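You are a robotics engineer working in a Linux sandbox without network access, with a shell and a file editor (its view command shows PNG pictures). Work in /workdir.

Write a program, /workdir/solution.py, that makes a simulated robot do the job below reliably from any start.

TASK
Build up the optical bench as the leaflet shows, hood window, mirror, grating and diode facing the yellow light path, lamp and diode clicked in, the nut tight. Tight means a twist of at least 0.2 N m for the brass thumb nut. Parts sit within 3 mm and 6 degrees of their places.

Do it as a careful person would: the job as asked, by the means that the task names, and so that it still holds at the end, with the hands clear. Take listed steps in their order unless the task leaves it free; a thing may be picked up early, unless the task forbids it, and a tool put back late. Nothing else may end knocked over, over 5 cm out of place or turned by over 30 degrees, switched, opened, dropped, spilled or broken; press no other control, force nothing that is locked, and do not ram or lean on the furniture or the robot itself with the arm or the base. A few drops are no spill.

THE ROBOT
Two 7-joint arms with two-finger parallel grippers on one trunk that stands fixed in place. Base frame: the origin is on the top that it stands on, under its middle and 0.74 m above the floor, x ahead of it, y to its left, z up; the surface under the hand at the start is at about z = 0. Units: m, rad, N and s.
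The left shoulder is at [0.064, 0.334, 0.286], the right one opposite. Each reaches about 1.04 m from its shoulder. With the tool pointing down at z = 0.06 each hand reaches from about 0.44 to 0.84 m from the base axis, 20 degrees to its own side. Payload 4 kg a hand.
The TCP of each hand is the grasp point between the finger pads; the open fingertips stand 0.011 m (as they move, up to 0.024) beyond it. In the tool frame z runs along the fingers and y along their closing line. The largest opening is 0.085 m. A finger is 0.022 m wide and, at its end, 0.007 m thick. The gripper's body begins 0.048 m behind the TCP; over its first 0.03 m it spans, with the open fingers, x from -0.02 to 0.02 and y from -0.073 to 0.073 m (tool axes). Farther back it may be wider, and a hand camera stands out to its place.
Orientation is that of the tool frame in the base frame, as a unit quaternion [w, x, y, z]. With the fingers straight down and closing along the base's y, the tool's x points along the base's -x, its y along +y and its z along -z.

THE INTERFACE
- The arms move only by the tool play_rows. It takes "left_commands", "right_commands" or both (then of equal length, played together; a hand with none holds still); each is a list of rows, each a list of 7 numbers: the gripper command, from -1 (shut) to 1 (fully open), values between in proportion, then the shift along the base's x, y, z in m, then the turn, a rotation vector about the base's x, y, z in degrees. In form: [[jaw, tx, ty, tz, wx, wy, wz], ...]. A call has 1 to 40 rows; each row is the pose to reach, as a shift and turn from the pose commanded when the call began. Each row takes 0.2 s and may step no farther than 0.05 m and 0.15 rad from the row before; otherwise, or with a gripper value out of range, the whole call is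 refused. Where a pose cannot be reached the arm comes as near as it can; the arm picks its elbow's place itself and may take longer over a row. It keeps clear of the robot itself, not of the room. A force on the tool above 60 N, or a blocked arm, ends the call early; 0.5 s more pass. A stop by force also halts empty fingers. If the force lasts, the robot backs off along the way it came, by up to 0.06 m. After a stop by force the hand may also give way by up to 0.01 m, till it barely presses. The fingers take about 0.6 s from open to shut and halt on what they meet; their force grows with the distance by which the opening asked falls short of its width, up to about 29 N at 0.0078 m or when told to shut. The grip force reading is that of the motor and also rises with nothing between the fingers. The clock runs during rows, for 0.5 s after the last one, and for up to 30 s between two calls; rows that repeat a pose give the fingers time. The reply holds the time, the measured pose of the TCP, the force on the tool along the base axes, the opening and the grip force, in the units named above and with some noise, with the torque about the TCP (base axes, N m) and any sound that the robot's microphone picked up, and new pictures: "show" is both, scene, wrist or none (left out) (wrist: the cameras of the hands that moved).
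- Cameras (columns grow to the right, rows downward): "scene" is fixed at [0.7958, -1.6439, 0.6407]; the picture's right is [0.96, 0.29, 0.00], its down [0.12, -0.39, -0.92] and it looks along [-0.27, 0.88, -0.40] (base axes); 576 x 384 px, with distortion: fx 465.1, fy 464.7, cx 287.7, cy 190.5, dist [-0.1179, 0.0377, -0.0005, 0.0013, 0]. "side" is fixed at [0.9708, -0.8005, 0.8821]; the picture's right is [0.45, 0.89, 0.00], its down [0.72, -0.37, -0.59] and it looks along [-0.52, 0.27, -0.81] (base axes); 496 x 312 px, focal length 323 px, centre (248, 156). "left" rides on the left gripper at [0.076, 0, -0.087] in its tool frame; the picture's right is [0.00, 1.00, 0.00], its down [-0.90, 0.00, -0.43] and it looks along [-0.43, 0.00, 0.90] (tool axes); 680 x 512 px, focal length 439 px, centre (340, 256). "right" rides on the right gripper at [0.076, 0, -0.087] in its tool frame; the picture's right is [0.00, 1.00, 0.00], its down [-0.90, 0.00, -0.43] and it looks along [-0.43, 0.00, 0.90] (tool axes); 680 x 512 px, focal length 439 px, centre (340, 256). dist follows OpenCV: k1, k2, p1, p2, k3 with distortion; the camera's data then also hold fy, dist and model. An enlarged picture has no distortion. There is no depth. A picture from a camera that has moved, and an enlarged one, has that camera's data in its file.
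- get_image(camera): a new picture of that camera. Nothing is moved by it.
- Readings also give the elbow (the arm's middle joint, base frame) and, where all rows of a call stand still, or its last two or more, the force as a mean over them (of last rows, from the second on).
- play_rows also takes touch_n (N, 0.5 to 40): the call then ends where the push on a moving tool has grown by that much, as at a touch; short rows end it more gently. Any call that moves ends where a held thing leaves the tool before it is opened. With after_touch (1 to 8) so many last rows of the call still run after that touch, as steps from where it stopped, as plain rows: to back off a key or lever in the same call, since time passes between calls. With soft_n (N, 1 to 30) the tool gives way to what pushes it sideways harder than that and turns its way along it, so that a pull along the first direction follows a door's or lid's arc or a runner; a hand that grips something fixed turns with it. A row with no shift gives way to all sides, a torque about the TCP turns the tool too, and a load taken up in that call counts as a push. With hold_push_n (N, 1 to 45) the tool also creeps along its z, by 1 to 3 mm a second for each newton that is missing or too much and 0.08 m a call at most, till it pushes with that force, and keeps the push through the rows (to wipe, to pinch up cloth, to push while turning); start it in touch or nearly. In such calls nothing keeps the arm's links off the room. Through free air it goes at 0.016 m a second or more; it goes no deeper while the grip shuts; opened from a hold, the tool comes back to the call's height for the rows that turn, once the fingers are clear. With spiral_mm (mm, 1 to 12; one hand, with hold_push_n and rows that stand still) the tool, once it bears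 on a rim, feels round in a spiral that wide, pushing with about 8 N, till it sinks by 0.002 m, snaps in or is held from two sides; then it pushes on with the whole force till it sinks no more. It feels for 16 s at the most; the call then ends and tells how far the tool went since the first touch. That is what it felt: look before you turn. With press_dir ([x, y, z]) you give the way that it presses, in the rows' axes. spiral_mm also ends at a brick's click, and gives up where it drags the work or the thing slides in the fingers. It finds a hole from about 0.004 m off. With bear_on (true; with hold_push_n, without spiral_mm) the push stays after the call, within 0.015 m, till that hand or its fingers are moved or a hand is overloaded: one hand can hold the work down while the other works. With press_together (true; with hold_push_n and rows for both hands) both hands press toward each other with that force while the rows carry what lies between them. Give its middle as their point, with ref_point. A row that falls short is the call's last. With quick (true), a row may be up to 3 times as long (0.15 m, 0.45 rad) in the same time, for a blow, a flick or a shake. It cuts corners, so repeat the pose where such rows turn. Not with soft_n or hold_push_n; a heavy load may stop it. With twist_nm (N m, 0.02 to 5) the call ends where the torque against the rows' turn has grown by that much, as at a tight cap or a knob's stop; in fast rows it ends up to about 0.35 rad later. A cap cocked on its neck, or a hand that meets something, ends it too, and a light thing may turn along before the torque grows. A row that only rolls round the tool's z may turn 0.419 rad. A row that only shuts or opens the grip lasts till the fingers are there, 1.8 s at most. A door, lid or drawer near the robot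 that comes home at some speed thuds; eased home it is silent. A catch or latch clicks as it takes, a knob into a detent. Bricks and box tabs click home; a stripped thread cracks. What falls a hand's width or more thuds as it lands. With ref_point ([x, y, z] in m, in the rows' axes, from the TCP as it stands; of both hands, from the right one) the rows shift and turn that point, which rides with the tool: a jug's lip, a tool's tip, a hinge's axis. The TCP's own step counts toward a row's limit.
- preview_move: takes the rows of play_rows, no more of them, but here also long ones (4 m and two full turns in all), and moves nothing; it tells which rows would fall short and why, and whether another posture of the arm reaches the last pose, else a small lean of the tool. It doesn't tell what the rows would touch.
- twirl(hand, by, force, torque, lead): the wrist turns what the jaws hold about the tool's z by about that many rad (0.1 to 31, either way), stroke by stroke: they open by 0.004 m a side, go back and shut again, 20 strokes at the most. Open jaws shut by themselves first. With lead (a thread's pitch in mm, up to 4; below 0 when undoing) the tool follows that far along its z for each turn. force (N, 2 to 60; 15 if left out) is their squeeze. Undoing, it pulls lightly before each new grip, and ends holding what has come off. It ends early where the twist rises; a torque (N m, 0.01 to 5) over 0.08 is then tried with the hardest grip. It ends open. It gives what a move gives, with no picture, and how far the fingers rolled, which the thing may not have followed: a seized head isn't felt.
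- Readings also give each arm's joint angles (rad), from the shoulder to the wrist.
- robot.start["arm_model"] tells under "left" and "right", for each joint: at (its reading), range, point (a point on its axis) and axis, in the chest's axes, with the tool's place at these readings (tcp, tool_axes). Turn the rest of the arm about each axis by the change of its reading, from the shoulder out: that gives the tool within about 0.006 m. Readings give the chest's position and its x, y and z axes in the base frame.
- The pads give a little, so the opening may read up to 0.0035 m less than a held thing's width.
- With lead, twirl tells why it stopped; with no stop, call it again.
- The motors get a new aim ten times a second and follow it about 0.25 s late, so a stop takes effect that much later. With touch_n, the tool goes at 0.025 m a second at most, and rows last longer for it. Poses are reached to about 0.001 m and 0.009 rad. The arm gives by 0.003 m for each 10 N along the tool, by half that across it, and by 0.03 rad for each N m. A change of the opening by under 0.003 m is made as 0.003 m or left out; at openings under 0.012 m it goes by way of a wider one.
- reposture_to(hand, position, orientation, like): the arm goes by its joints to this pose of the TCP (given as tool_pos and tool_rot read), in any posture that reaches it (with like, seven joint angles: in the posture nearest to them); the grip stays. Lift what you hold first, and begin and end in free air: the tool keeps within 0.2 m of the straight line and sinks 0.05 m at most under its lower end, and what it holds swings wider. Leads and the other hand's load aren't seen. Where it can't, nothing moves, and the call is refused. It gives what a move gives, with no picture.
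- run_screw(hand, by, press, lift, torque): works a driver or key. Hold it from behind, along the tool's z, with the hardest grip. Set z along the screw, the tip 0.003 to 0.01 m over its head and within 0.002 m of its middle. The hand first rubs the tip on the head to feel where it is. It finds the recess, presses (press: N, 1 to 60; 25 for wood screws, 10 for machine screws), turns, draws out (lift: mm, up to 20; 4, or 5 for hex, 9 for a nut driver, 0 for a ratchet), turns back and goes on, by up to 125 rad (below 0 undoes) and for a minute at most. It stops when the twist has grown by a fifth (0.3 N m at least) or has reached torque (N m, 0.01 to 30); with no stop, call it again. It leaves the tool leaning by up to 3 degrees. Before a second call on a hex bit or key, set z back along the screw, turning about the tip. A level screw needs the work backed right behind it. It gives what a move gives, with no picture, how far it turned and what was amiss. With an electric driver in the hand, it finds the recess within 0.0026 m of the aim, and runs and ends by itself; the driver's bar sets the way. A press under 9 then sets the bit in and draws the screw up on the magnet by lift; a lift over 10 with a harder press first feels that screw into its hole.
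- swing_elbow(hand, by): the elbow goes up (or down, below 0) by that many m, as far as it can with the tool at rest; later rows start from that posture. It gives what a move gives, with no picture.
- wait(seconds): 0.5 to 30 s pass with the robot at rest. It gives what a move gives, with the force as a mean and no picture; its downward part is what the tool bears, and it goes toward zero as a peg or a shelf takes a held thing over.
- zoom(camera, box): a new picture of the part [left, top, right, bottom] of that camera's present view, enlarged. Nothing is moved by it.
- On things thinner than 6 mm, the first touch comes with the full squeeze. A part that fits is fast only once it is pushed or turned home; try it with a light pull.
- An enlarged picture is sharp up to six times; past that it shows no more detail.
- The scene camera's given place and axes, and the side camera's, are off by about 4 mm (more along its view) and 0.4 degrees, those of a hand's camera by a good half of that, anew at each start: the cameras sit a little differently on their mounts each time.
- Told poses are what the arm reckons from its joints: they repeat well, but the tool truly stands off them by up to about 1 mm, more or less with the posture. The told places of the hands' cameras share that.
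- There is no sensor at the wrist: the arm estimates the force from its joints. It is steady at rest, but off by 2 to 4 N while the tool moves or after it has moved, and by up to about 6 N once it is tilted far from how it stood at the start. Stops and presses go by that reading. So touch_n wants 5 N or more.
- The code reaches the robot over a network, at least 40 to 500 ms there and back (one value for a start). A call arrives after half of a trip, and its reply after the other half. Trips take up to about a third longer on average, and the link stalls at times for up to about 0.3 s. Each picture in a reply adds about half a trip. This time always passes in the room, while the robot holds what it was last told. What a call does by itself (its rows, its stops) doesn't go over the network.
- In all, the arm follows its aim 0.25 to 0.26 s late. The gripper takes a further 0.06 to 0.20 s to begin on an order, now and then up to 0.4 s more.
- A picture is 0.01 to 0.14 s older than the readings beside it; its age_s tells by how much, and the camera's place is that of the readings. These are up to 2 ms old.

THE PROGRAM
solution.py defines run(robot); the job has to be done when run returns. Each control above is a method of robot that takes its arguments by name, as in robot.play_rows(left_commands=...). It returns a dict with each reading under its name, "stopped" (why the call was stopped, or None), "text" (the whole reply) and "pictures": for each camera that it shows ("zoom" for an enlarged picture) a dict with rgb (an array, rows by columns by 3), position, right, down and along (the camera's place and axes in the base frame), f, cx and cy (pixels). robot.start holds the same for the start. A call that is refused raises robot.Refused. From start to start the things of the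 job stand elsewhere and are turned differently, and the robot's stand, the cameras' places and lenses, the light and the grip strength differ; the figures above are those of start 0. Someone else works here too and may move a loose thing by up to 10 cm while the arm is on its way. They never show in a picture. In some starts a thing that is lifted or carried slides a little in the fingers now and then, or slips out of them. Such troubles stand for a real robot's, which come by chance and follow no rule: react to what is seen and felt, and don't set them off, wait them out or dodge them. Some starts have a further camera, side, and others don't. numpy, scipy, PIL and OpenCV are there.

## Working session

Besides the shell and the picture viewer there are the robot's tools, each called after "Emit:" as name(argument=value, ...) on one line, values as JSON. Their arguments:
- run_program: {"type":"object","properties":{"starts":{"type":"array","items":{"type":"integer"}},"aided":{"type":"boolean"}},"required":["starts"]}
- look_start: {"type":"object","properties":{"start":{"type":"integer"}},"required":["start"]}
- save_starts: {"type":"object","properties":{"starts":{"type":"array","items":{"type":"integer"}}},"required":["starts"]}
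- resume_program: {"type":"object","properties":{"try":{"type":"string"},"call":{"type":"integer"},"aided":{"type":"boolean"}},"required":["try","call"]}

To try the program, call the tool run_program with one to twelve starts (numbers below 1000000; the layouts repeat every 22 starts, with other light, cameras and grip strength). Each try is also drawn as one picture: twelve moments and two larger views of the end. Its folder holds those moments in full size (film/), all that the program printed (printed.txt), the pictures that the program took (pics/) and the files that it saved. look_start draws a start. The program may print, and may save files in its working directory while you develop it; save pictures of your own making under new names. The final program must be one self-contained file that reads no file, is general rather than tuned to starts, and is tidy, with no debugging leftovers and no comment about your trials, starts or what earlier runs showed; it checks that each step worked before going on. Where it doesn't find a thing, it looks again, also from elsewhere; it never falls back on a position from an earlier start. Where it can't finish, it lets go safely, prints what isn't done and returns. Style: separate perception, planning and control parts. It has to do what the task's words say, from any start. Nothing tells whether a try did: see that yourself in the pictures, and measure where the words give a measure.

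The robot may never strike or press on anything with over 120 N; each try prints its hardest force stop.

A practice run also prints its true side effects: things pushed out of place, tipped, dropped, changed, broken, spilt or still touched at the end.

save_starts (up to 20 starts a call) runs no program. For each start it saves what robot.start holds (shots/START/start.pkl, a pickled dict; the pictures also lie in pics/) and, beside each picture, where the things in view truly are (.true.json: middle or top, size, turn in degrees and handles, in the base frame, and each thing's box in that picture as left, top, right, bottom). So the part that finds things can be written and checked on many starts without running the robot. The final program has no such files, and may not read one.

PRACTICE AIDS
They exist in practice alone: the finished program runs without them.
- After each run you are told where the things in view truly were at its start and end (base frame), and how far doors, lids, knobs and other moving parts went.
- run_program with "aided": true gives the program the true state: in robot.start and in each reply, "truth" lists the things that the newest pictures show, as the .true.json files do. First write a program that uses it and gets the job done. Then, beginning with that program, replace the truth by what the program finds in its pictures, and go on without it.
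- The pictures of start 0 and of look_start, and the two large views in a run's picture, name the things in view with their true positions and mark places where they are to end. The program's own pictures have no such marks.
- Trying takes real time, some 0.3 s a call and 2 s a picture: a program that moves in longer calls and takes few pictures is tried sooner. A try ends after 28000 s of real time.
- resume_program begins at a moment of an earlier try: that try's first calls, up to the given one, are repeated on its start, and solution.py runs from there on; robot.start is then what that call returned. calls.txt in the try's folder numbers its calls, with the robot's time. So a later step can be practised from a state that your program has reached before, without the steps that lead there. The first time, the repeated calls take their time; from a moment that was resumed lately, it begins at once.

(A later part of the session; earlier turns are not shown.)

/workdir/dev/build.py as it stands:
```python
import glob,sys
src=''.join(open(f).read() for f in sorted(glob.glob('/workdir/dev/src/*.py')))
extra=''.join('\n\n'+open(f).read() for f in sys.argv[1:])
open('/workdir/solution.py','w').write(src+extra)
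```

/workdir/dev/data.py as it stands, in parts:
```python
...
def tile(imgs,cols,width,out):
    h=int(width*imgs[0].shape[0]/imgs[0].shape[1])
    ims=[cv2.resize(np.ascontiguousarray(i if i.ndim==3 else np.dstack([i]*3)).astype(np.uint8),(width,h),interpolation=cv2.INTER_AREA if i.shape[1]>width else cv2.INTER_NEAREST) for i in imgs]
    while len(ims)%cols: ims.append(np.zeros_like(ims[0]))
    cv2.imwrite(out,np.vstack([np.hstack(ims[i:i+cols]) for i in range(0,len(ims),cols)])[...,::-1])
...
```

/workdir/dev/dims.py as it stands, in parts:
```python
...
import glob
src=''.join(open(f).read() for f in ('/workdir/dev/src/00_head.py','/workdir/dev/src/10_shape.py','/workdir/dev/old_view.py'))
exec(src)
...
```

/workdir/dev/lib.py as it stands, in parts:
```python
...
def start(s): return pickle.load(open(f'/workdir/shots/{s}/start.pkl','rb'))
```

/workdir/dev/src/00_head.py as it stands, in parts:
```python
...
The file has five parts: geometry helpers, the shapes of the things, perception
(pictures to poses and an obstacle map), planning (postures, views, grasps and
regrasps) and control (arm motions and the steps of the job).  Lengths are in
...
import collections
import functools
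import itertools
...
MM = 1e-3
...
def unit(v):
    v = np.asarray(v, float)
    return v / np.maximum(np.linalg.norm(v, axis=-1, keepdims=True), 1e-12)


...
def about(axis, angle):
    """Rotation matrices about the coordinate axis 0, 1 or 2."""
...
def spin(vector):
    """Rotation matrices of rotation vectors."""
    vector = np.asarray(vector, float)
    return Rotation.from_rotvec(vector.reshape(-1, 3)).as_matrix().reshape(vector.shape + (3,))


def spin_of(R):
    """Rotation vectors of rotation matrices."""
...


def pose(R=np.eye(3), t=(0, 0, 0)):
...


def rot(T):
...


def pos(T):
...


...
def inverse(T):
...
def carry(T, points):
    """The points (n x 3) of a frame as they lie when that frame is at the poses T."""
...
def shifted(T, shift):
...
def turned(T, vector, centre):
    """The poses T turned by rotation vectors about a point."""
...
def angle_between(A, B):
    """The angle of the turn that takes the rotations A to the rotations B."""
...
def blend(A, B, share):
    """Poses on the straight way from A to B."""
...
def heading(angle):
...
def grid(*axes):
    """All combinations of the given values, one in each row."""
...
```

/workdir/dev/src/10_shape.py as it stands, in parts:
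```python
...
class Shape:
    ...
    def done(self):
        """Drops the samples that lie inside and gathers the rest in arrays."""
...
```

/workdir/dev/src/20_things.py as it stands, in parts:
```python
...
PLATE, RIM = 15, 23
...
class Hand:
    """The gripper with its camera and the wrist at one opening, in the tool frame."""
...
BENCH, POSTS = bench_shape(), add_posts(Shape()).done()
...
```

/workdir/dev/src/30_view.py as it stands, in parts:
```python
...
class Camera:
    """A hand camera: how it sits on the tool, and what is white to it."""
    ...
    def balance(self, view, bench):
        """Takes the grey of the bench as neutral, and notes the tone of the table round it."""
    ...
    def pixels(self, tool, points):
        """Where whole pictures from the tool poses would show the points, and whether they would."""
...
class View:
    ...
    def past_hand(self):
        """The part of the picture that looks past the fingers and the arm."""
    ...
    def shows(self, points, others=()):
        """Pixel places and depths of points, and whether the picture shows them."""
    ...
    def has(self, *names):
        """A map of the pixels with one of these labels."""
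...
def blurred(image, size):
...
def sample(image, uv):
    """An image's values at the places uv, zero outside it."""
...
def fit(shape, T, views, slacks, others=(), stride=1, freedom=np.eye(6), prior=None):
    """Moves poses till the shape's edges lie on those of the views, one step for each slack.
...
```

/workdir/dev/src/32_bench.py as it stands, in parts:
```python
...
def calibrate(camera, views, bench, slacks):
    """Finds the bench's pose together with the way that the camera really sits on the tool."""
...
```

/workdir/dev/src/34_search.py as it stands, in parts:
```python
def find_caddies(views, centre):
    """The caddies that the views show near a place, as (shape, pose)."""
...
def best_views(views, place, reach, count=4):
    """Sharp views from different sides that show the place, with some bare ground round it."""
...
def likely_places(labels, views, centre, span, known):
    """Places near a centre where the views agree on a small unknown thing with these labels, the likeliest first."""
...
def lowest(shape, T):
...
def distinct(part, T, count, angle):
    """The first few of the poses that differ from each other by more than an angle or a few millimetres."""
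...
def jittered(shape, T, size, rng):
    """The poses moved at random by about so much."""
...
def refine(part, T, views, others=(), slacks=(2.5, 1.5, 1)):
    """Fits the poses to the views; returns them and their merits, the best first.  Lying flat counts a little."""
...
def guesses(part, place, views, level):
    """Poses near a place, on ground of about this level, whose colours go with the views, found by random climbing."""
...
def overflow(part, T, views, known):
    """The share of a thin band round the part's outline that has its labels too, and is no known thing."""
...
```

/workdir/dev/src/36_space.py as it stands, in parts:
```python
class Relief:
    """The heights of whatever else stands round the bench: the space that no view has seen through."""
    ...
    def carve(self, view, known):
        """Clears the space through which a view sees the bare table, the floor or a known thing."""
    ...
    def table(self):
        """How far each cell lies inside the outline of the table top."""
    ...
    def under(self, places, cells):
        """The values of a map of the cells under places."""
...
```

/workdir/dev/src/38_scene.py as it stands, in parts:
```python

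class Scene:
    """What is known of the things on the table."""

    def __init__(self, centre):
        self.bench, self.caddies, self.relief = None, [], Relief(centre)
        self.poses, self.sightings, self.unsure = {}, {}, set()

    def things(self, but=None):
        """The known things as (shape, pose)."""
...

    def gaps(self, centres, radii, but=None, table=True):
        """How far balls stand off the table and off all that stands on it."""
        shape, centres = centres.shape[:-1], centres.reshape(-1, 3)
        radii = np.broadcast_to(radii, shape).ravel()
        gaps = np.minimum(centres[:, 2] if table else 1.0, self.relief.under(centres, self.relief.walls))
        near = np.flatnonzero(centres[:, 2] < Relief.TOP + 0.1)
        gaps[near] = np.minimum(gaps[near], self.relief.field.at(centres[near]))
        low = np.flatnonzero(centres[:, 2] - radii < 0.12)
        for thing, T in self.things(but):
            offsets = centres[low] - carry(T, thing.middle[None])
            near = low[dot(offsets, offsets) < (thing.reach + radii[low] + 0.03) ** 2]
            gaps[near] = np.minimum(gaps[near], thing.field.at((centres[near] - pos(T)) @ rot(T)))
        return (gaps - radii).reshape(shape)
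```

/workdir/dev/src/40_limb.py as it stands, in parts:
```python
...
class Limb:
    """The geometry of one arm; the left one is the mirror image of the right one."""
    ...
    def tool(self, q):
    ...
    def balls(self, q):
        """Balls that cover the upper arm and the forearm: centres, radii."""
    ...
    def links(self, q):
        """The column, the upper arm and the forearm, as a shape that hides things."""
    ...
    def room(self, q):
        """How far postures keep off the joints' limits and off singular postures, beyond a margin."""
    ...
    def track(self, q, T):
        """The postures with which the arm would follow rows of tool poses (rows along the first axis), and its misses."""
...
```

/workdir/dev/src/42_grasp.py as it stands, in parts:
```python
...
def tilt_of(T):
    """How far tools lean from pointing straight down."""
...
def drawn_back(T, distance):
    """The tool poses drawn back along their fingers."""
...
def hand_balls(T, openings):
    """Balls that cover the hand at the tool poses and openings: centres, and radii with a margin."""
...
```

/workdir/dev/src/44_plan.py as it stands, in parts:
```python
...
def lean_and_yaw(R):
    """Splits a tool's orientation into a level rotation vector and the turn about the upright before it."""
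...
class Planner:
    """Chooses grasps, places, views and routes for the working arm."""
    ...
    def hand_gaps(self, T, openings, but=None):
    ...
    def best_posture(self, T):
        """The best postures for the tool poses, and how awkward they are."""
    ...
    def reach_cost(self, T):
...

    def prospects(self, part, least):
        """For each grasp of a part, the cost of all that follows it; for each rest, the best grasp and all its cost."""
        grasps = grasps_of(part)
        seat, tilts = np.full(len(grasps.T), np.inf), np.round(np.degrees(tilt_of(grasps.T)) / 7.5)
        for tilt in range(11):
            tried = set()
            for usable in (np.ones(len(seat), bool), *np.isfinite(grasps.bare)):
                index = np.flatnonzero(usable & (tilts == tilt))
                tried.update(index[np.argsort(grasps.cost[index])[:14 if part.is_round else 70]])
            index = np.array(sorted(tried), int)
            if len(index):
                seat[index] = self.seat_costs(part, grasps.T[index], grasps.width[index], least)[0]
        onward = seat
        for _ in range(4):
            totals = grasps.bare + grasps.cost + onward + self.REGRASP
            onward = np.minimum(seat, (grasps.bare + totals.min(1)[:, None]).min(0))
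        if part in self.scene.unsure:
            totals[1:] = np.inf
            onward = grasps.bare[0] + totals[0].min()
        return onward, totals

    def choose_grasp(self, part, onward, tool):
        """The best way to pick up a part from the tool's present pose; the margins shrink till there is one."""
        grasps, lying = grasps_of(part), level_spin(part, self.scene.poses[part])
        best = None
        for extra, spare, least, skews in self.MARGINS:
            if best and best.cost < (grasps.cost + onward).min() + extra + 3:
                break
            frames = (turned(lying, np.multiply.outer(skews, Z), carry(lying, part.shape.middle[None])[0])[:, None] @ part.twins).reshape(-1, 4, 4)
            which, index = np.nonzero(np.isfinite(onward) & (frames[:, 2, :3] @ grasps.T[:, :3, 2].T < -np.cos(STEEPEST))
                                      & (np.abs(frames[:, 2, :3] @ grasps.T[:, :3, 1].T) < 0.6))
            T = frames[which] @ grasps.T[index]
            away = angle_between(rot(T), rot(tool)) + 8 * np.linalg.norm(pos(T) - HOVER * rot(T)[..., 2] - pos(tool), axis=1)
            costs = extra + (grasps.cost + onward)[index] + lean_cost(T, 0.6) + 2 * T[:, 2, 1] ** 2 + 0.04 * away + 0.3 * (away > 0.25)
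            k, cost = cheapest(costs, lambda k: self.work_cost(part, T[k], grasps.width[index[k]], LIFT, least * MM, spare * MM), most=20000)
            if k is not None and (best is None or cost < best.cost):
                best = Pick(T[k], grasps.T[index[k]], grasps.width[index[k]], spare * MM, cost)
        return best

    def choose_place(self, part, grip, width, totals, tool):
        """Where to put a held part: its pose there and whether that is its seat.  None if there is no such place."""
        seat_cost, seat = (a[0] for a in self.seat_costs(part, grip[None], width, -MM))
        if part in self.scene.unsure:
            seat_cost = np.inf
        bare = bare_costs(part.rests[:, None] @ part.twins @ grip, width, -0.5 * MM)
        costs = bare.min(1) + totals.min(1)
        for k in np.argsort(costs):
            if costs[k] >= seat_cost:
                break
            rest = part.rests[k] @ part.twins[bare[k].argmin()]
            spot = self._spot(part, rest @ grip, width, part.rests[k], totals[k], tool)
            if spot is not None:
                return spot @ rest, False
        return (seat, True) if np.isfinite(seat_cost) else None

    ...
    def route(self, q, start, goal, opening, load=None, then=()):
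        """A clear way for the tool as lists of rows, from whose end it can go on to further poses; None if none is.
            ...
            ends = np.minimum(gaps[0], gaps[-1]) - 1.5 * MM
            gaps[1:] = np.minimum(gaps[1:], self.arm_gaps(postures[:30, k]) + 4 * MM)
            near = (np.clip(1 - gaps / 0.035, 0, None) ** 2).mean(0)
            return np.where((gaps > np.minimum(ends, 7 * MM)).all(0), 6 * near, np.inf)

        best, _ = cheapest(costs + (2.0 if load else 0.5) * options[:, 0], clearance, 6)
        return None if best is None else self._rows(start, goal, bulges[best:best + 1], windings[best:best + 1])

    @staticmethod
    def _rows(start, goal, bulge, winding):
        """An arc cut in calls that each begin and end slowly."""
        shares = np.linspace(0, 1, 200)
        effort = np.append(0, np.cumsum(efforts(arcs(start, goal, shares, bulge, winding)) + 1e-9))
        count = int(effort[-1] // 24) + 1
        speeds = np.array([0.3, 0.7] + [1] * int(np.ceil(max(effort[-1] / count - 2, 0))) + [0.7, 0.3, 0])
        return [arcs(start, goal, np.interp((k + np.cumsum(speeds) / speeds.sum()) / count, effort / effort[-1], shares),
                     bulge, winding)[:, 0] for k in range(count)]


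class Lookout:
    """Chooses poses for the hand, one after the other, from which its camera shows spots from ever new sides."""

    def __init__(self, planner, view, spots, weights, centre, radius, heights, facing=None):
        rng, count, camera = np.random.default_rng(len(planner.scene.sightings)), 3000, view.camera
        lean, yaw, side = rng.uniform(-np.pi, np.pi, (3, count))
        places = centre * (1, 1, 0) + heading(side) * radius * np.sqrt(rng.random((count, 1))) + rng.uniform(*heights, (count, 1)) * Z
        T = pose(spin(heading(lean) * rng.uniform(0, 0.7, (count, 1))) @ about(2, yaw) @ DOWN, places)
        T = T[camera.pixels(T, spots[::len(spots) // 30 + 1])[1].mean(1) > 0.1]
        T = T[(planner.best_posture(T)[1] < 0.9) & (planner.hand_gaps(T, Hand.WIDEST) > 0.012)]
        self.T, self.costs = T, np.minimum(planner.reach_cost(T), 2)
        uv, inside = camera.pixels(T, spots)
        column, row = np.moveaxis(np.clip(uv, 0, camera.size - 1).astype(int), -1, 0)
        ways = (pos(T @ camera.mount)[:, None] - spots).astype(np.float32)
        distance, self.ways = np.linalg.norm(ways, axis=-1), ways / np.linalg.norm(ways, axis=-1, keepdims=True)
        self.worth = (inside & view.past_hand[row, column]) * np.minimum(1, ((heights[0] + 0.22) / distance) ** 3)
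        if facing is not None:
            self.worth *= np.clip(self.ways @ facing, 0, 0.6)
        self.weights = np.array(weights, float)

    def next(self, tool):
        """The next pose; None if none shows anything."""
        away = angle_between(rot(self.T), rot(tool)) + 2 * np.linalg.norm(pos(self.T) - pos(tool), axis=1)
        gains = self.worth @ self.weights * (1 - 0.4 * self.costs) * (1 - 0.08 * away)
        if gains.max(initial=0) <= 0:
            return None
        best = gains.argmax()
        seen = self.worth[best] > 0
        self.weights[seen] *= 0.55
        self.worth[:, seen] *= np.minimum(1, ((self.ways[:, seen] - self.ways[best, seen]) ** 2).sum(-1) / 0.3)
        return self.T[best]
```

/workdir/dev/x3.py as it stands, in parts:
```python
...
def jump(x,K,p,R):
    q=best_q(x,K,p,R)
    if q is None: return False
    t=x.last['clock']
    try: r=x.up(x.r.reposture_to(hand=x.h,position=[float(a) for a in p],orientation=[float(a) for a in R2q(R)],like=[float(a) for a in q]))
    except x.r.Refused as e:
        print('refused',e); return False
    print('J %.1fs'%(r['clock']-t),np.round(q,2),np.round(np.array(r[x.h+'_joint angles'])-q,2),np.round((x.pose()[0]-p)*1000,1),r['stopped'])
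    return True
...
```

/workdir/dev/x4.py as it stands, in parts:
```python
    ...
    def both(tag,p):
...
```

```bash
cd /workdir; python3 - <<'E'
p='dev/src/38_scene.py'; s=open(p).read()
a=s.index("class Scene:"); b=s.index("    def gaps(self")
s=s[:a]+'''def information(R, shifts, turns):
    """The information matrix of a motion with these spreads along and about the axes R."""
    axes = np.kron(np.eye(2), R)
    return axes @ np.diag(1 / np.array([*shifts, *turns]) ** 2) @ axes.T


CLOSE = np.array([3, 2, 1.3, 0.8, 0.5, 0.4]) * MM


class Scene:
    """What is known of the things on the table."""

    def __init__(self, centre):
        self.bench, self.caddies, self.relief = None, [], Relief(centre)
        self.poses, self.unsure = {}, set()

    def things(self, but=None):
        """The known things as (shape, pose)."""
        bench = [] if self.bench is None else [(BENCH, self.bench)]
        return bench + self.caddies + [(part.shape, T) for part, T in self.poses.items() if part is not but]

    def middle(self, part):
        return carry(self.poses[part], part.shape.middle[None])[0]

    def is_over_bench(self, place):
        return (np.abs(carry(inverse(self.bench), place[None])[0, :2]) < (0.115, 0.068)).all()

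    def misfit(self, part, T=None):
        """How far a part stands off its seat and by what angle."""
        T = inverse(self.bench @ part.seat) @ (self.poses[part] if T is None else T)
        angle = np.arccos(np.clip(T[2, 2], -1, 1)) if part.is_round else angle_between(rot(T), rot(part.twins)).min()
        return np.linalg.norm(carry(T, part.shape.middle[None])[0] - part.shape.middle), angle

    def find(self, part, views, centre, span):
        """Looks for a part in the views, within a span of the centre; tells whether it is found."""
        self.poses.pop(part, None)
        known, best = self.things(), part.enough
        places = likely_places(part.labels, views, centre, span, known)
        places = places[np.argsort(np.arange(len(places)) + 8 * self.relief.under(places, self.relief.bulky))]
        for place in places[:16]:
            chosen = best_views(views, place, 0.04)
            if len(chosen) < 2:
                continue
            T, worth = search(part, guesses(part, place, chosen, PLATE * MM * self.is_over_bench(place)), chosen, known)
            credit = worth[0] - overflow(part, T[0], chosen, known) if worth[0] > best else 0
            if credit > best:
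                best, self.poses[part] = credit, T[0]
            if best > 1.4 * part.enough:
                break
        self.unsure.discard(part)
        if part in self.poses and part in (MIRROR, GRATING) and self.poses[part][2, 0] < -0.7:
            self.unsure.add(part)
        return part in self.poses

    def follow(self, part, views, others=()):
        """Fits a part anew in close views; tells whether it is still about where it was."""
        known, rng, expected = self.things(but=part), np.random.default_rng(3), self.poses[part]
        starts = np.concatenate([expected[None], jittered(part.shape, np.tile(expected, (11, 1, 1)), 2 * MM, rng)])
        prior = expected, information(np.eye(3), [2.5 * MM] * 3, [0.12] * 3)
        T = fit(part.shape, starts, views, CLOSE[:4], known, prior=prior)
        T, worth = refine(part, distinct(part, T, 8, 0.03), views, known, (0.8, 0.6, 0.5))
        if worth[0] > 0.8 * part.enough:
            self.poses[part] = T[0]
        return worth[0] > 0.8 * part.enough

    def follow_held(self, part, tool, grip, view):
        """The tool's pose in the frame of the part that it holds; None if the view doesn't show it there."""
        expected, known = tool @ inverse(grip), self.things(but=part)
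        pivot = pos(tool) + 0.016 * rot(tool)[:, 2]
        moves = grid([0, -0.15, 0.15, -0.35, 0.35], [0, -4 * MM, 4 * MM], [0, -4 * MM, 4 * MM])
        starts = shifted(turned(expected, moves[:, :1] * rot(tool)[:, 1], pivot), moves[:, 1:] @ rot(tool)[:, ::2].T)
        prior = expected, information(rot(tool), (4 * MM, 0.4 * MM, 4 * MM), (0.03, 0.25, 0.05))
        T = fit(part.shape, distinct(part, fit(part.shape, starts, [view], CLOSE[:3], known, 2, prior=prior), 20, 0.03),
                [view], CLOSE[2:], known, prior=prior)
        worth = merit(part.shape, T, [view], known, 0.5 * MM)
        worth -= 3 * np.linalg.norm(carry(T, part.shape.corners) - carry(expected, part.shape.corners), axis=-1).mean(1)
        return inverse(T[worth.argmax()]) @ tool if worth.max() > 0.5 * part.enough else None

    def follow_bench(self, view, held=()):
        """Fits the bench anew in a close view; tells whether it is still about where it was."""
        others = [(part.shape, T) for part, T in self.poses.items()] + list(held)
        prior = self.bench, information(np.eye(3), (3 * MM, 3 * MM, 0.5 * MM), (1, 1, 0.02))
        starts = shifted(self.bench, grid([0, -3 * MM, 3 * MM], [0, -3 * MM, 3 * MM], [0]))
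        T = fit(BENCH, starts, [view], CLOSE[1:], others, freedom=np.eye(6)[:, [0, 1, 2, 5]], prior=prior)
        found, due = edge_support(BENCH, T, [view], 0.5 * MM, others)
        share = found / (due + 0.02)
        if share.max() > 0.2:
            self.move_bench(T[share.argmax()])
        return share.max() > 0.2

    def move_bench(self, T):
        for part in self.poses:
            if self.is_over_bench(self.middle(part)):
                self.poses[part] = T @ inverse(self.bench) @ self.poses[part]
        self.bench = T

'''+s[b:]
s=s.replace("def follow(self, part, views, others=()):","def follow(self, part, views):")
open(p,'w').write(s)
p='dev/src/44_plan.py'; s=open(p).read()
a=s.index("class Lookout:")
s=s[:a]+'''class Lookout:
    """Chooses poses for the open hand, one after the other, from which its camera shows a round area from new sides."""

    def __init__(self, planner, sample_view, centre, span, heights, rng, facing=None):
        count, camera = 3000, sample_view.camera
        offsets = grid(*[np.linspace(-span, span, 23 if span > 0.2 else 7)] * 2, [0.0])
        offsets = offsets[np.linalg.norm(offsets, axis=1) <= span]
        self.spots, self.weights = centre + offsets, 1.0 + 3 * (np.linalg.norm(offsets, axis=1) < 0.25 * span)
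        lean, yaw, side = rng.uniform(-np.pi, np.pi, (3, count))
        places = heading(side) * max(0.8 * span, 0.8 * heights[1]) * np.sqrt(rng.random((count, 1)))
        T = pose(spin(heading(lean) * rng.uniform(0, 0.75, (count, 1))) @ about(2, yaw) @ DOWN,
                 centre * (1, 1, 0) + places + rng.uniform(*heights, (count, 1)) * Z)
        T = T[camera.pixels(T, self.spots[::len(offsets) // 30 + 1])[1].mean(1) > 0.1]
        T = T[planner.best_posture(T)[1] < 0.9][:700]
        self.T = T[planner.hand_gaps(T, Hand.WIDEST) > 0.012]
        self.costs = np.minimum(planner.reach_cost(self.T), 2.5)
        uv, inside = camera.pixels(self.T, self.spots)
        column, row = np.moveaxis(np.clip(uv, 0, camera.size - 1).astype(int), -1, 0)
        ways = pos(self.T @ camera.mount)[:, None] - self.spots
        self.ways = unit(ways).astype(np.float32)
        self.worth = (inside & sample_view.past_hand[row, column]) * np.minimum(1, (heights[0] + 0.22) / np.linalg.norm(ways, axis=-1)) ** 3
        if facing is not None:
            self.worth *= np.clip(self.ways @ facing, 0, 0.6)

    def next(self, tool):
        """The next pose; None if none shows anything."""
        away = angle_between(rot(self.T), rot(tool)) + 2 * np.linalg.norm(pos(self.T) - pos(tool), axis=1)
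        gains = self.worth @ self.weights * (1 - 0.4 * self.costs) * (1 - 0.08 * away)
        if gains.max(initial=0) <= 0:
            return None
        best = gains.argmax()
        seen = self.worth[best] > 0
        self.weights[seen] *= 0.65
        self.worth[:, seen] *= np.minimum(1, ((self.ways[:, seen] - self.ways[best, seen]) ** 2).sum(-1) / 0.3)
        return self.T[best]

    def note(self, view):
        """Loses interest in the spots at which a view shows bare ground."""
        uv, _, shown = view.shows(self.spots)
        self.weights[shown & (sample(blurred(view.has("table", "floor"), 45), uv) > 0.9)] *= 0.4
'''
s=s.replace("def choose_place(self, part, grip, width, totals, tool):","def choose_place(self, part, grip, width, totals, tool, aside):")
s=s.replace("""        if part in self.scene.unsure:
            seat_cost = np.inf""","""        if aside:
            seat_cost = np.inf""")
s=s.replace("def prospects(self, part, least):","def prospects(self, part, aside):").replace("grasps.width[index], least)[0]","grasps.width[index], 0.5 * MM)[0]")
s=s.replace("""            totals[1:] = np.inf
            onward = grasps.bare[0] + totals[0].min()
        return onward, totals""","""            totals[1:] = np.inf
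        return (grasps.bare + totals.min(1)[:, None]).min(0) if aside else onward, totals""")
open(p,'w').write(s)
E
cat > dev/src/50_arm.py <<'E'


# ======================================================================================
# Control
# ======================================================================================

class Trouble(Exception):
    """A step did not work out; the job looks again and retries."""


class Arm:
    """One arm with its gripper and camera."""

    def __init__(self, robot, side):
        self.robot, self.side, self.limb = robot, side, Limb(side)
        self.camera = Camera(robot.start["pictures"][side])
        self.clicks = 0
        self.note(robot.start)
        self.asked, self.first_view = Hand.WIDEST, self.view(robot.start["pictures"][side])

    def note(self, reply):
        w, *xyz = reply[self.side + "_tool_rot"]
        self.T = pose(Rotation.from_quat([*xyz, w]).as_matrix(), reply[self.side + "_tool_pos"])
        self.q = np.array(reply[self.side + "_joint angles"])
        self.force = np.array(reply[self.side + "_contact_force"])
        self.opening = max(reply[self.side + "_grip_width"], 0.0)
        self.stopped, self.text = reply.get("stopped"), reply.get("text") or ""
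        self.clicks += "click" in self.text.lower()

    def call(self, name, **arguments):
        """Calls one of the robot's controls; tells whether it ran to its end."""
        try:
            self.note(getattr(self.robot, name)(**arguments))
        except self.robot.Refused as refusal:
            raise Trouble(f"the robot refused {name}: {refusal}") from None
        return not self.stopped

    def play(self, poses, **options):
        """Goes through the tool poses, one for each row."""
        poses = np.asarray(poses)
        rows = np.column_stack([np.full(len(poses), np.clip(2 * self.asked / Hand.WIDEST - 1, -1, 1)), pos(poses) - pos(self.T),
                                np.degrees(spin_of(rot(poses) @ rot(self.T).T))])
        return self.call("play_rows", **{self.side + "_commands": rows.tolist()}, **options)

    def move(self, T, step=0.015, **options):
        """Goes straight to a tool pose, in rows of about this length."""
        rows = max(np.linalg.norm(pos(T) - pos(self.T)) / step, angle_between(rot(T), rot(self.T)) / 0.06)
        rows = int(np.clip(np.ceil(rows), 1, 39))
        return self.play(blend(self.T, T, np.append(np.arange(1, rows + 1) / rows, 1)), **options)

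    def off(self, T):
        """How far the tool stands off a pose, a turn counting by the sweep of the hand."""
        return np.linalg.norm(pos(T) - pos(self.T)) + 0.1 * angle_between(rot(T), rot(self.T))

    def grip(self, opening):
        self.asked = min(opening, Hand.WIDEST)
        self.play([self.T] * 2)

    def reposture(self, T, q):
        *xyz, w = Rotation.from_matrix(rot(T)).as_quat().tolist()
        if not self.call("reposture_to", hand=self.side, position=pos(T).tolist(), orientation=[w, *xyz], like=q.tolist()):
            raise Trouble(f"a move was stopped: {self.stopped}")

    def view(self, picture):
        return self.camera.view(picture, self.T, self.opening, self.limb.links(self.q))

    def look(self, target=None, radius=0.0):
        """A picture from the hand, enlarged to a ball round the target if one is given."""
        camera = self.camera
        reach = np.inf if target is None else radius * camera.f / np.linalg.norm(target - pos(self.T @ camera.mount))
        if reach > 0.48 * camera.size[1]:
            return self.view(self.robot.get_image(camera=self.side)["pictures"][self.side])
        half = camera.size / camera.size[1] * max(reach, camera.size[1] / 12)
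        middle = np.clip(camera.pixels(self.T, target[None])[0][0], half, camera.size - half)
        box = np.concatenate([middle - half, middle + half]).round().astype(int)
        return self.view(self.robot.zoom(camera=self.side, box=box.tolist())["pictures"]["zoom"])
E
cat > dev/src/60_job.py <<'E'


class Job:
    """The steps of the job, each checked, and what to do where one fails."""

    HIGH = 0.36
    SEARCH_ORDER = (LENS, MIRROR, GRATING, DIODE, SLIT, NUT, HOOD, CELL, LAMP)

    def __init__(self, robot):
        self.arms = [Arm(robot, side) for side in ("left", "right")]
        self.arm = self.scene = self.planner = self.idle_balls = None
        self.held, self.grip, self.width = None, None, 0.0
        self.done, self.rng = set(), np.random.default_rng(0)

    # ---- getting about

    def rise(self, arm):
        arm.move(shifted(arm.T, max(self.HIGH - arm.T[2, 3], 0) * Z), 0.03)

    def choose_arm(self, arm):
        """Parks the other arm high up and lifts this one."""
        self.arm, (idle,) = arm, (other for other in self.arms if other is not arm)
        self.rise(idle)
        way = (pos(idle.T) - idle.limb.shoulder) * idle.limb.mirror
        q = np.array([np.arctan2(way[1], way[0]), -0.1, 0, 1.05, 0, 1.75, np.clip(idle.q[6], -2.8, 2.8)])
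        with contextlib.suppress(Trouble):
            idle.reposture(idle.limb.tool(q), q)
        (links, girths), (centres, radii) = idle.limb.balls(idle.q), hand_balls(idle.T, Hand.WIDEST)
        self.idle_balls = np.vstack([links, centres[radii > 0.015]]), np.append(girths, radii[radii > 0.015])
        self.rise(arm)

    def start_scene(self, centre):
        self.scene = Scene(centre)
        self.planner = Planner(self.scene, self.arm.limb, self.idle_balls)

    def follow_route(self, goal, then=()):
        """Takes the tool to a pose by a clear way; tells whether there is one."""
        arm = self.arm
        load = self.held and (self.held, self.grip)
        calls = self.planner.route(arm.q, arm.T, goal, max(arm.opening, arm.asked), load, then)
        for rows in calls or ():
            if not arm.play(rows) or arm.off(rows[-1]) > 0.015:
                raise Trouble(f"a move fell short: {arm.stopped}")
        return calls is not None

    def go(self, goal, then=()):
        """Takes the tool to a pose from which it can go on to further ones, by way of a new posture if need be."""
        if self.follow_route(goal, then):
            return
        for high, above, q in self.planner.detours(self.arm.T, goal):
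            if self.follow_route(high):
                self.arm.reposture(above, q)
                if self.follow_route(goal, then):
                    return
        raise Trouble("there is no clear way for the arm")

    def look_round(self, centre, span, count, heights, facing=None):
        """Views of a round area from several sides."""
        lookout = Lookout(self.planner, self.arm.first_view, centre, span, heights, self.rng, facing)
        self.arm.asked, views = Hand.WIDEST, []
        for _ in range(3 * count):
            T = lookout.next(self.arm.T) if len(views) < count else None
            if T is None:
                break
            if self.follow_route(T):
                views.append(self.arm.look(centre, 1.2 * span))
                lookout.note(views[-1])
        return views

    # ---- finding things

    def find_bench(self):
        """Chooses the arm that sees the bench; gives the bench's rough pose and a view of it."""
        sightings = sorted(((*find_bench(arm.first_view), arm) for arm in self.arms), key=lambda found: -found[0])
        for share, bench, arm in sightings:
            self.choose_arm(arm)
            view = arm.first_view
            places = [] if bench is None else [pos(bench)]
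            places += list(arm.limb.shoulder * (1, 1, 0) + 0.4 * heading(np.radians([-35, -85, 15])) * arm.limb.mirror)
            while share < 0.3 and places:
                self.start_scene(places[0])
                for view in self.look_round(places.pop(0), 0.3, 1, (0.335, 0.36)):
                    share, bench = find_bench(view)
            if share >= 0.3:
                return bench, view
        raise Trouble("the bench is nowhere to be seen")

    def survey(self):
        """Finds the bench, the caddies, the parts and whatever else stands about."""
        bench, first = self.find_bench()
        camera, centre = self.arm.camera, pos(bench) + PLATE * MM * Z
        camera.balance(first, bench)
        self.start_scene(centre)
        views = [first] + self.look_round(centre, 0.48, 10, (0.335, 0.345))
        self.scene.bench = calibrate(camera, views, bench, np.array([4, 4, 3, 3, 2, 2, 1, 1, 0.7, 0.5, 0.5, 0.4]) * MM)
        self.scene.caddies = find_caddies(views, centre)
        self.take_stock(views, self.SEARCH_ORDER, centre, 0.52)

    def take_stock(self, views, parts, centre, span):
        """Looks for parts in views, and clears the space that these see through."""
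        scene = self.scene
        for searched in (parts, ()):
            for view in views:
                scene.relief.carve(view, scene.things())
            for part in searched:
                scene.find(part, views, centre, span)

    def search(self, part):
        """Looks for a part ever more widely round where it last was."""
        scene, home = self.scene, pos(self.scene.bench)
        last = [scene.middle(part)] * 2 if part in scene.poses else []
        scene.poses.pop(part, None)
        for centre, span, count, heights in [*zip(last, (0.13, 0.26), (3, 5), ((0.16, 0.28), (0.25, 0.35))), (home, 0.52, 9, (0.3, 0.36))]:
            self.take_stock(self.look_round(centre, span, count, heights), [part], centre, span)
            if part in scene.poses:
                return
        raise Trouble(f"the {part.name} is nowhere to be seen")

    def search_bench(self):
        """Finds the bench again after it has been moved."""
        views = self.look_round(pos(self.scene.bench), 0.22, 3, (0.28, 0.35))
        share, bench = max(map(find_bench, views), key=lambda found: found[0], default=(0, None))
        if share < 0.2:
            raise Trouble("the bench is not where it was")
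        self.scene.move_bench(fit(BENCH, bench[None], views, CLOSE, freedom=FLAT)[0])

    def look_at(self, part):
        return self.arm.look(self.scene.middle(part), part.shape.reach + 0.012)

    def check_held(self, view):
        """Notes how the part sits between the fingers."""
        grip = self.scene.follow_held(self.held, self.arm.T, self.grip, view) if self.is_gripping() else None
        if grip is None:
            raise Trouble(f"the {self.held.name} is not in the hand as it should be")
        self.grip = grip

    def is_gripping(self):
        return -4.5 * MM < self.arm.opening - self.width < 2.5 * MM

    # ---- taking and setting down

    def pick(self, part, onward):
        """Takes a part up."""
        arm, scene, is_fresh = self.arm, self.scene, False
        for _ in range(6):
            pick = self.planner.choose_grasp(part, onward, arm.T)
            if pick is None:
                return False
            hover, lifted = drawn_back(pick.tool, HOVER), shifted(pick.tool, LIFT * Z)
            arm.asked = pick.width + pick.spare
            if is_fresh and arm.off(hover) < 0.03:
                break
            self.go(hover, [pick.tool, lifted])
            is_fresh = scene.follow(part, [self.look_at(part)])
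            if not is_fresh:
                self.search(part)
        else:
            raise Trouble(f"the {part.name} can't be made out")
        arm.move(drawn_back(pick.tool, 0.8 * HOVER))
        if arm.move(drawn_back(pick.tool, 0.02), 0.005, touch_n=10):
            arm.move(pick.tool, 0.002, touch_n=8)
        if arm.off(pick.tool) > 4 * MM:
            arm.move(hover)
            raise Trouble(f"the hand met something on its way to the {part.name}")
        arm.grip(0.0)
        self.width = pick.width
        if not self.is_gripping():
            self.let_go(pick.width + pick.spare)
            raise Trouble(f"the fingers did not close on the {part.name}")
        self.held, self.grip = part, pick.grip
        self.done.discard(part)
        del scene.poses[part]
        arm.move(lifted, 0.008)
        self.check_held(arm.look(carry(arm.T @ inverse(self.grip), part.shape.middle[None])[0], part.shape.reach + 0.01))
        return True

    def let_go(self, opening):
        """Opens the fingers and draws them back."""
        arm = self.arm
        if self.held:
            self.scene.poses[self.held], self.held = arm.T @ inverse(self.grip), None
        arm.grip(opening)
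        arm.move(drawn_back(arm.T, HOVER), 0.01)

    def line_up(self, place, height):
        """Brings the held part over a place given in the bench's frame, going by pictures of both."""
        arm, scene, part = self.arm, self.scene, self.held
        goal = scene.bench @ place @ self.grip
        self.go(shifted(goal, height * Z), [goal, drawn_back(goal, HOVER)])

    def set_down(self, place):
        """Stands the held part on the table."""
        arm, part = self.arm, self.held
        goal = place @ self.grip
        self.go(shifted(goal, 0.025 * Z), [goal, drawn_back(goal, HOVER)])
        self.check_held(arm.look(carry(arm.T @ inverse(self.grip), part.shape.middle[None])[0], part.shape.reach + 0.01))
        goal = place @ self.grip
        arm.move(shifted(goal, 0.012 * Z))
        arm.move(shifted(goal, -0.3 * MM * Z), 1.5 * MM, touch_n=6)
        self.let_go(self.width + SPARE)
        if part in self.scene.unsure:
            self.search_face(part)

    def search_face(self, part):
        """Finds out which way up a part stands."""
        centre = self.scene.middle(part)
        views = self.look_round(centre, 0.04, 2, (0.1, 0.22), self.scene.poses[part][:3, 0])
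        if views:
            self.scene.poses[part] = search(part, self.scene.poses[part][None], views, self.scene.things(but=part))[0][0]
        self.scene.unsure.discard(part)

    def seat(self, seat):
        """Sets the held part in its seat."""
        arm, scene, part = self.arm, self.scene, self.held
        seat = inverse(scene.bench) @ seat
        goal = scene.bench @ seat @ self.grip
        self.go(shifted(goal, (part.entry + 0.02) * Z), [goal, drawn_back(goal, HOVER)])
        for attempt in range(4):
            for _ in range(3):
                held = arm.T @ inverse(self.grip)
                view = arm.look(pos(held), 0.055)
                self.check_held(view)
                if not scene.follow_bench(view, [(part.shape, arm.T @ inverse(self.grip))]):
                    raise Trouble("the bench is not where it was")
                goal = scene.bench @ seat @ self.grip
                above = shifted(goal, (part.entry + 5 * MM) * Z)
                if arm.off(above) < 3 * MM:
                    break
                arm.move(above, 0.005, touch_n=10)
            arm.move(shifted(above, -2 * MM * Z))
            arm.move(shifted(goal, -0.5 * MM * Z), 1.5 * MM, touch_n=8)
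            short = arm.T[2, 3] - goal[2, 3]
            if part is NUT:
                return self.tighten()
            if part in (LAMP, DIODE) and short < part.entry - 2.5 * MM:
                return self.click_in(goal)
            if short < 1.5 * MM:
                return True
            arm.move(above, 0.005)
        raise Trouble(f"the {part.name} does not go into its seat")

    def click_in(self, goal):
        arm = self.arm
        for force in (8, 8, 8):
            arm.move(shifted(arm.T, -6 * MM * Z), 0.8 * MM, touch_n=force)
            if arm.clicks:
                break
        arm.move(goal, 2 * MM)

    def tighten(self):
        pass

    def handle(self, part, aside=False):
        """Takes a part up and puts it in its seat, or down again in a way that leads there."""
        scene = self.scene
        if part not in scene.poses:
            self.search(part)
        aside = aside or part in scene.unsure
        onward, totals = self.planner.prospects(part, aside)
        if not self.pick(part, onward):
            raise Trouble(f"the {part.name} can't be gripped")
        choice = self.planner.choose_place(part, self.grip, self.width, totals, self.arm.T, aside)
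        if choice is None:
            raise Trouble(f"there is no place for the {part.name}")
        place, is_seat = choice
        if not is_seat:
            return self.set_down(place)
        self.arm.clicks = 0
        self.seat(place)
        self.let_go(self.width + SPARE)
        view = self.arm.look(scene.middle(part), 0.05)
        scene.follow_bench(view)
        if scene.follow(part, [view]):
            distance, angle = scene.misfit(part)
            if distance < 2 * MM and angle < 0.07:
                self.done.add(part)

    def recover(self):
        """Frees the hand after a trouble."""
        if self.held:
            if self.is_gripping():
                low = lowest(self.held.shape, self.arm.T @ inverse(self.grip))
                self.arm.move(shifted(self.arm.T, -low * Z), 0.004, touch_n=6)
            self.let_go(self.width + SPARE)

    def run(self):
        self.survey()
        for part in PARTS:
            for _ in range(7):
                if part in self.done:
                    break
                try:
                    self.handle(part)
                except Trouble as trouble:
                    print(trouble)
                    self.recover()
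        self.rise(self.arm)
        print("Not done:", [part.name for part in PARTS if part not in self.done])


def run(robot):
    Job(robot).run()
E
python3 - <<'E'
p='/workdir/dev/src/00_head.py'; s=open(p).read()
s=s.replace("import functools","import contextlib\nimport functools"); open(p,'w').write(s)
p='/workdir/dev/src/44_plan.py'; s=open(p).read()
s=s.replace('''    @staticmethod
    def _rows(''','''    def detours(self, start, goal):
        """Ways by a change of posture high up: the tool's poses before and after it, and the new posture."""
        for height, upright in ((0.38, 1.0), (0.42, 0.5), (0.38, 0.0)):
            ends = []
            for T in (start, goal):
                lean, yaw = lean_and_yaw(rot(T))
                wrist = (pos(drawn_back(T, Limb.WRIST * upright)) - self.limb.shoulder) * (1, 1, 0)
                place = self.limb.shoulder * (1, 1, 0) + unit(wrist) * np.clip(np.linalg.norm(wrist), 0.3, 0.55) + height * Z
                ends.append(pose(spin((1 - upright) * lean) @ about(2, yaw) @ DOWN, place))
            q = self.limb.track(self.best_posture(goal)[0], blend(goal, ends[1], np.linspace(0, 1, 15)))[0][-1]
            if self.limb.room(q) > 0:
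                yield *ends, q

    @staticmethod
    def _rows(''')
open(p,'w').write(s)
E
cat > dev/log.py <<'E'
# ---- development only: records replies and logs what the job does
import pickle,time,os,traceback,resource
np.set_printoptions(precision=2,suppress=True,linewidth=200)
_LOG=None; _CLOCK=[0]
def log(*a):
    print('[%d %.0f]'%(_CLOCK[1] if len(_CLOCK)>1 else 0,_CLOCK[0]),*a,file=_LOG,flush=True)
def _pack(r):
    r=dict(r)
    if r.get('pictures'): r['pictures']={k:{**p,'rgb':cv2.imencode('.png',np.ascontiguousarray(p['rgb']),[cv2.IMWRITE_PNG_COMPRESSION,1])[1]} for k,p in r['pictures'].items()}
    return r
def _unpack(r):
    if r.get('pictures'): r['pictures']={k:{**p,'rgb':cv2.imdecode(p['rgb'],1)} for k,p in r['pictures'].items()}
    return r
def _records(path):
    with open(path,'rb') as f:
        while True:
            try: yield pickle.load(f)
            except EOFError: return
class Ended(BaseException): pass
class Recorder:
    """Replays the first calls from a record, then goes on with the robot (if there is one)."""
    def __init__(self,robot,path=None,upto=0):
        self.robot,self.n,self.upto=robot,0,upto; self.Refused=robot.Refused if robot else type('Refused',(Exception,),{})
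        self.old=_records(path) if path else None; self.out=open('record.pkl','wb') if robot else None
        self.start=_unpack(next(self.old)[2]) if path else robot.start
        if self.out: pickle.dump(('start',{},_pack(self.start)),self.out)
    def __getattr__(self,name):
        def call(**kw):
            self.n+=1
            if self.old and self.n<=self.upto:
                try: nm,okw,r=next(self.old)
                except StopIteration: raise Ended('record ends')
                if nm!=name: raise Ended(f'diverged at {self.n}: {name} for {nm}')
                if not isinstance(r,str): r=_unpack(r)
            elif self.robot is None: raise Ended('stop')
            else:
                try: r=getattr(self.robot,name)(**kw)
                except self.Refused as e: r=str(e)
            if self.out: pickle.dump((name,kw,r if isinstance(r,str) else _pack(r)),self.out); self.out.flush()
            if isinstance(r,str): log('REFUSED',name,r); raise self.Refused(r)
            _CLOCK[:]=r.get('clock',_CLOCK[0]),self.n
            return r
        return call
def _wrap(cls,name,after=None,before=None):
    f=getattr(cls,name)
    def g(self,*a,**k):
        if before: before(self,*a,**k)
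        t=time.process_time(); r=f(self,*a,**k)
        if after: after(self,r,time.process_time()-t,*a,**k)
        return r
    setattr(cls,name,g)
mm=lambda v:np.round(np.asarray(v)*1e3,1)
def _delta(part,A,B):
    return '%s %.1fdeg'%(mm(carry(B,part.shape.middle[None])[0]-carry(A,part.shape.middle[None])[0]),np.degrees(np.arccos(min(1,A[:3,2]@B[:3,2])) if part.is_round else angle_between(rot(A),rot(B))))
_M=[0]; _merit=merit
def merit(*a,**k):
    r=_merit(*a,**k); _M[0]=r.max(); return r
_es=edge_support
def edge_support(shape,*a,**k):
    f,d=_es(shape,*a,**k)
    if shape is BENCH: _M[0]=(f/(d+.02)).max()
    return f,d
_old={}
def _move(self,r,t,T,step=0,**o):
    if o or not r: log('  move',o,'off',mm(pos(self.T)-pos(T)),'F',self.force,'w%.1f'%(self.opening*1e3),self.stopped or '')
_wrap(Arm,'move',_move)
def _note(self,r,t,reply):
    extra=[l for l in self.text.split('\n') if l.strip() and not any(l.startswith(k) for k in ('left_','right_','chest','clock'))]
    if extra and len(_CLOCK)>1 and any(w in self.text.lower() for w in ('sound','hear','click','thud','twirl','turned','short','left the')): log('  TEXT',' | '.join(extra)[:400])
_wrap(Arm,'note',_note)
_wrap(Arm,'grip',lambda s,r,t,o:log('  grip %.1f -> %.1f'%(o*1e3,s.opening*1e3),'F',s.force))
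_wrap(Arm,'reposture',lambda s,r,t,T,q:log('  reposture',q,s.q))
_wrap(Scene,'find',lambda s,r,t,part,*a:log('find',part.name,r and (mm(s.middle(part)),s.poses[part][2,:3]),'%.1fs'%t))
_wrap(Scene,'follow',lambda s,r,t,part,*a:log(' follow',part.name,r,'m%.2f'%_M[0],_delta(part,_old['T'],s.poses[part]),'low %.1f'%(1e3*lowest(part.shape,s.poses[part])),'misfit %.1f %.1f'%(s.misfit(part)[0]*1e3,np.degrees(s.misfit(part)[1])) if s.misfit(part)[0]<.02 else ''),lambda s,part,*a:_old.update(T=s.poses[part]))
def _held(s,r,t,part,tool,grip,view):
    log(' held',part.name,'m%.2f'%_M[0],'NONE' if r is None else '%s rot %s'%(mm(carry(inverse(r),part.shape.middle[None])[0]-carry(inverse(grip),part.shape.middle[None])[0]),np.degrees(spin_of(rot(r).T@rot(grip))).round(1)))
_wrap(Scene,'follow_held',_held)
_wrap(Scene,'follow_bench',lambda s,r,t,*a:log(' bench',r,'s%.2f'%_M[0],mm(pos(s.bench)-pos(_old['B'])),'%.2fdeg'%np.degrees(spin_of(rot(s.bench)@rot(_old['B']).T)[2]),'z%.1f'%(s.bench[2,3]*1e3)),lambda s,*a:_old.update(B=s.bench))
_wrap(Planner,'choose_grasp',lambda s,r,t,part,*a:log('grasp',part.name,r and 'w%.0f sp%.0f cost %.1f tilt %.0f/%.0f'%(r.width*1e3,r.spare*1e3,r.cost,np.degrees(tilt_of(r.tool)),np.degrees(tilt_of(r.grip))),'%.1fs'%t))
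_wrap(Planner,'choose_place',lambda s,r,t,part,grip,*a:log('place',part.name,r and ('seat' if r[1] else 'rest %s at %s'%(r[0][2,:3],mm(pos(r[0]))),'tilt %.0f'%np.degrees(tilt_of(r[0]@grip))),'%.1fs'%t))
_wrap(Planner,'route',lambda s,r,t,*a:r is None and log('  no route'))
_wrap(Job,'follow_route',lambda s,r,t,goal,*a:r and log('  route q',s.arm.q,'room %.2f off %.1f'%(s.arm.limb.room(s.arm.q),s.arm.off(goal)*1e3)))
_print=print
def print(*a,**k):
    if 'file' not in k and _LOG: log('PRINT',*a)
    _print(*a,**k)
RESUME=None
def run(robot):
    global _LOG
    _LOG=open('log.txt','w'); t=time.time()
    try: main(Recorder(robot,*(RESUME or ())))
    except Exception: log(traceback.format_exc()); _print(traceback.format_exc()[-600:])
    _print('sim %.0fs real %.0fs cpu %.0fs %dMB'%(_CLOCK[0],time.time()-t,time.process_time(),resource.getrusage(0).ru_maxrss/1024))
def main(robot): Job(robot).run()
E
cat > dev/x6.py <<'E'
def main(robot):
    job=Job(robot); job.survey(); s=int(os.getcwd().split('start')[-1]) if 'start' in os.getcwd() else -1
    b=pos(job.scene.bench); log(s,os.getcwd(),b)
    which=[(LAMP,HOOD),(LENS,SLIT,MIRROR,GRATING),(DIODE,),(CELL,NUT)][int(abs(robot.start['right_tool_pos'][0])*1e4)%4 if s<0 else {0:0,11:1,8:2,14:3}.get(s,0)]
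    for part in which:
        for _ in range(4):
            if part in job.done: break
            try: job.handle(part)
            except Trouble as e: print(e); job.recover()
            if part is NUT: break
    print([p.name for p in job.done])
E
python3 dev/build.py dev/log.py dev/x6.py; cat > /tmp/u6.py <<'E'
import sys; sys.path.insert(0,'/workdir'); import solution as S, pickle
for s in (0,11,8,14): print(s,int(abs(pickle.load(open(f'/workdir/shots/{s}/start.pkl','rb'))['right_tool_pos'][0])*1e4)%4)
E
python3 /tmp/u6.py
```

```text
0 0
11 3
8 1
14 1
```

```bash
cd /workdir; cat > dev/x6.py <<'E'
def which_start(robot):
    for s in range(22):
        if pickle.load(open(f'/workdir/shots/{s}/start.pkl','rb'))['right_tool_pos']==robot.start['right_tool_pos']: return s
def main(robot):
    s=which_start(robot); log(s,os.getcwd())
    job=Job(robot); job.survey()
    which={0:(LAMP,HOOD),11:(LENS,SLIT,MIRROR,GRATING),8:(DIODE,),14:(CELL,NUT)}[s]
    for part in which:
        for _ in range(4):
            if part in job.done: break
            try: job.handle(part)
            except Trouble as e: print(e); job.recover()
            if part is NUT: break
    print([p.name for p in job.done])
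E
python3 dev/build.py dev/log.py dev/x6.py; python3 -c "
import pickle; print(type(pickle.load(open('/workdir/shots/0/start.pkl','rb'))['right_tool_pos']))"
```

```text
<class 'list'>
```

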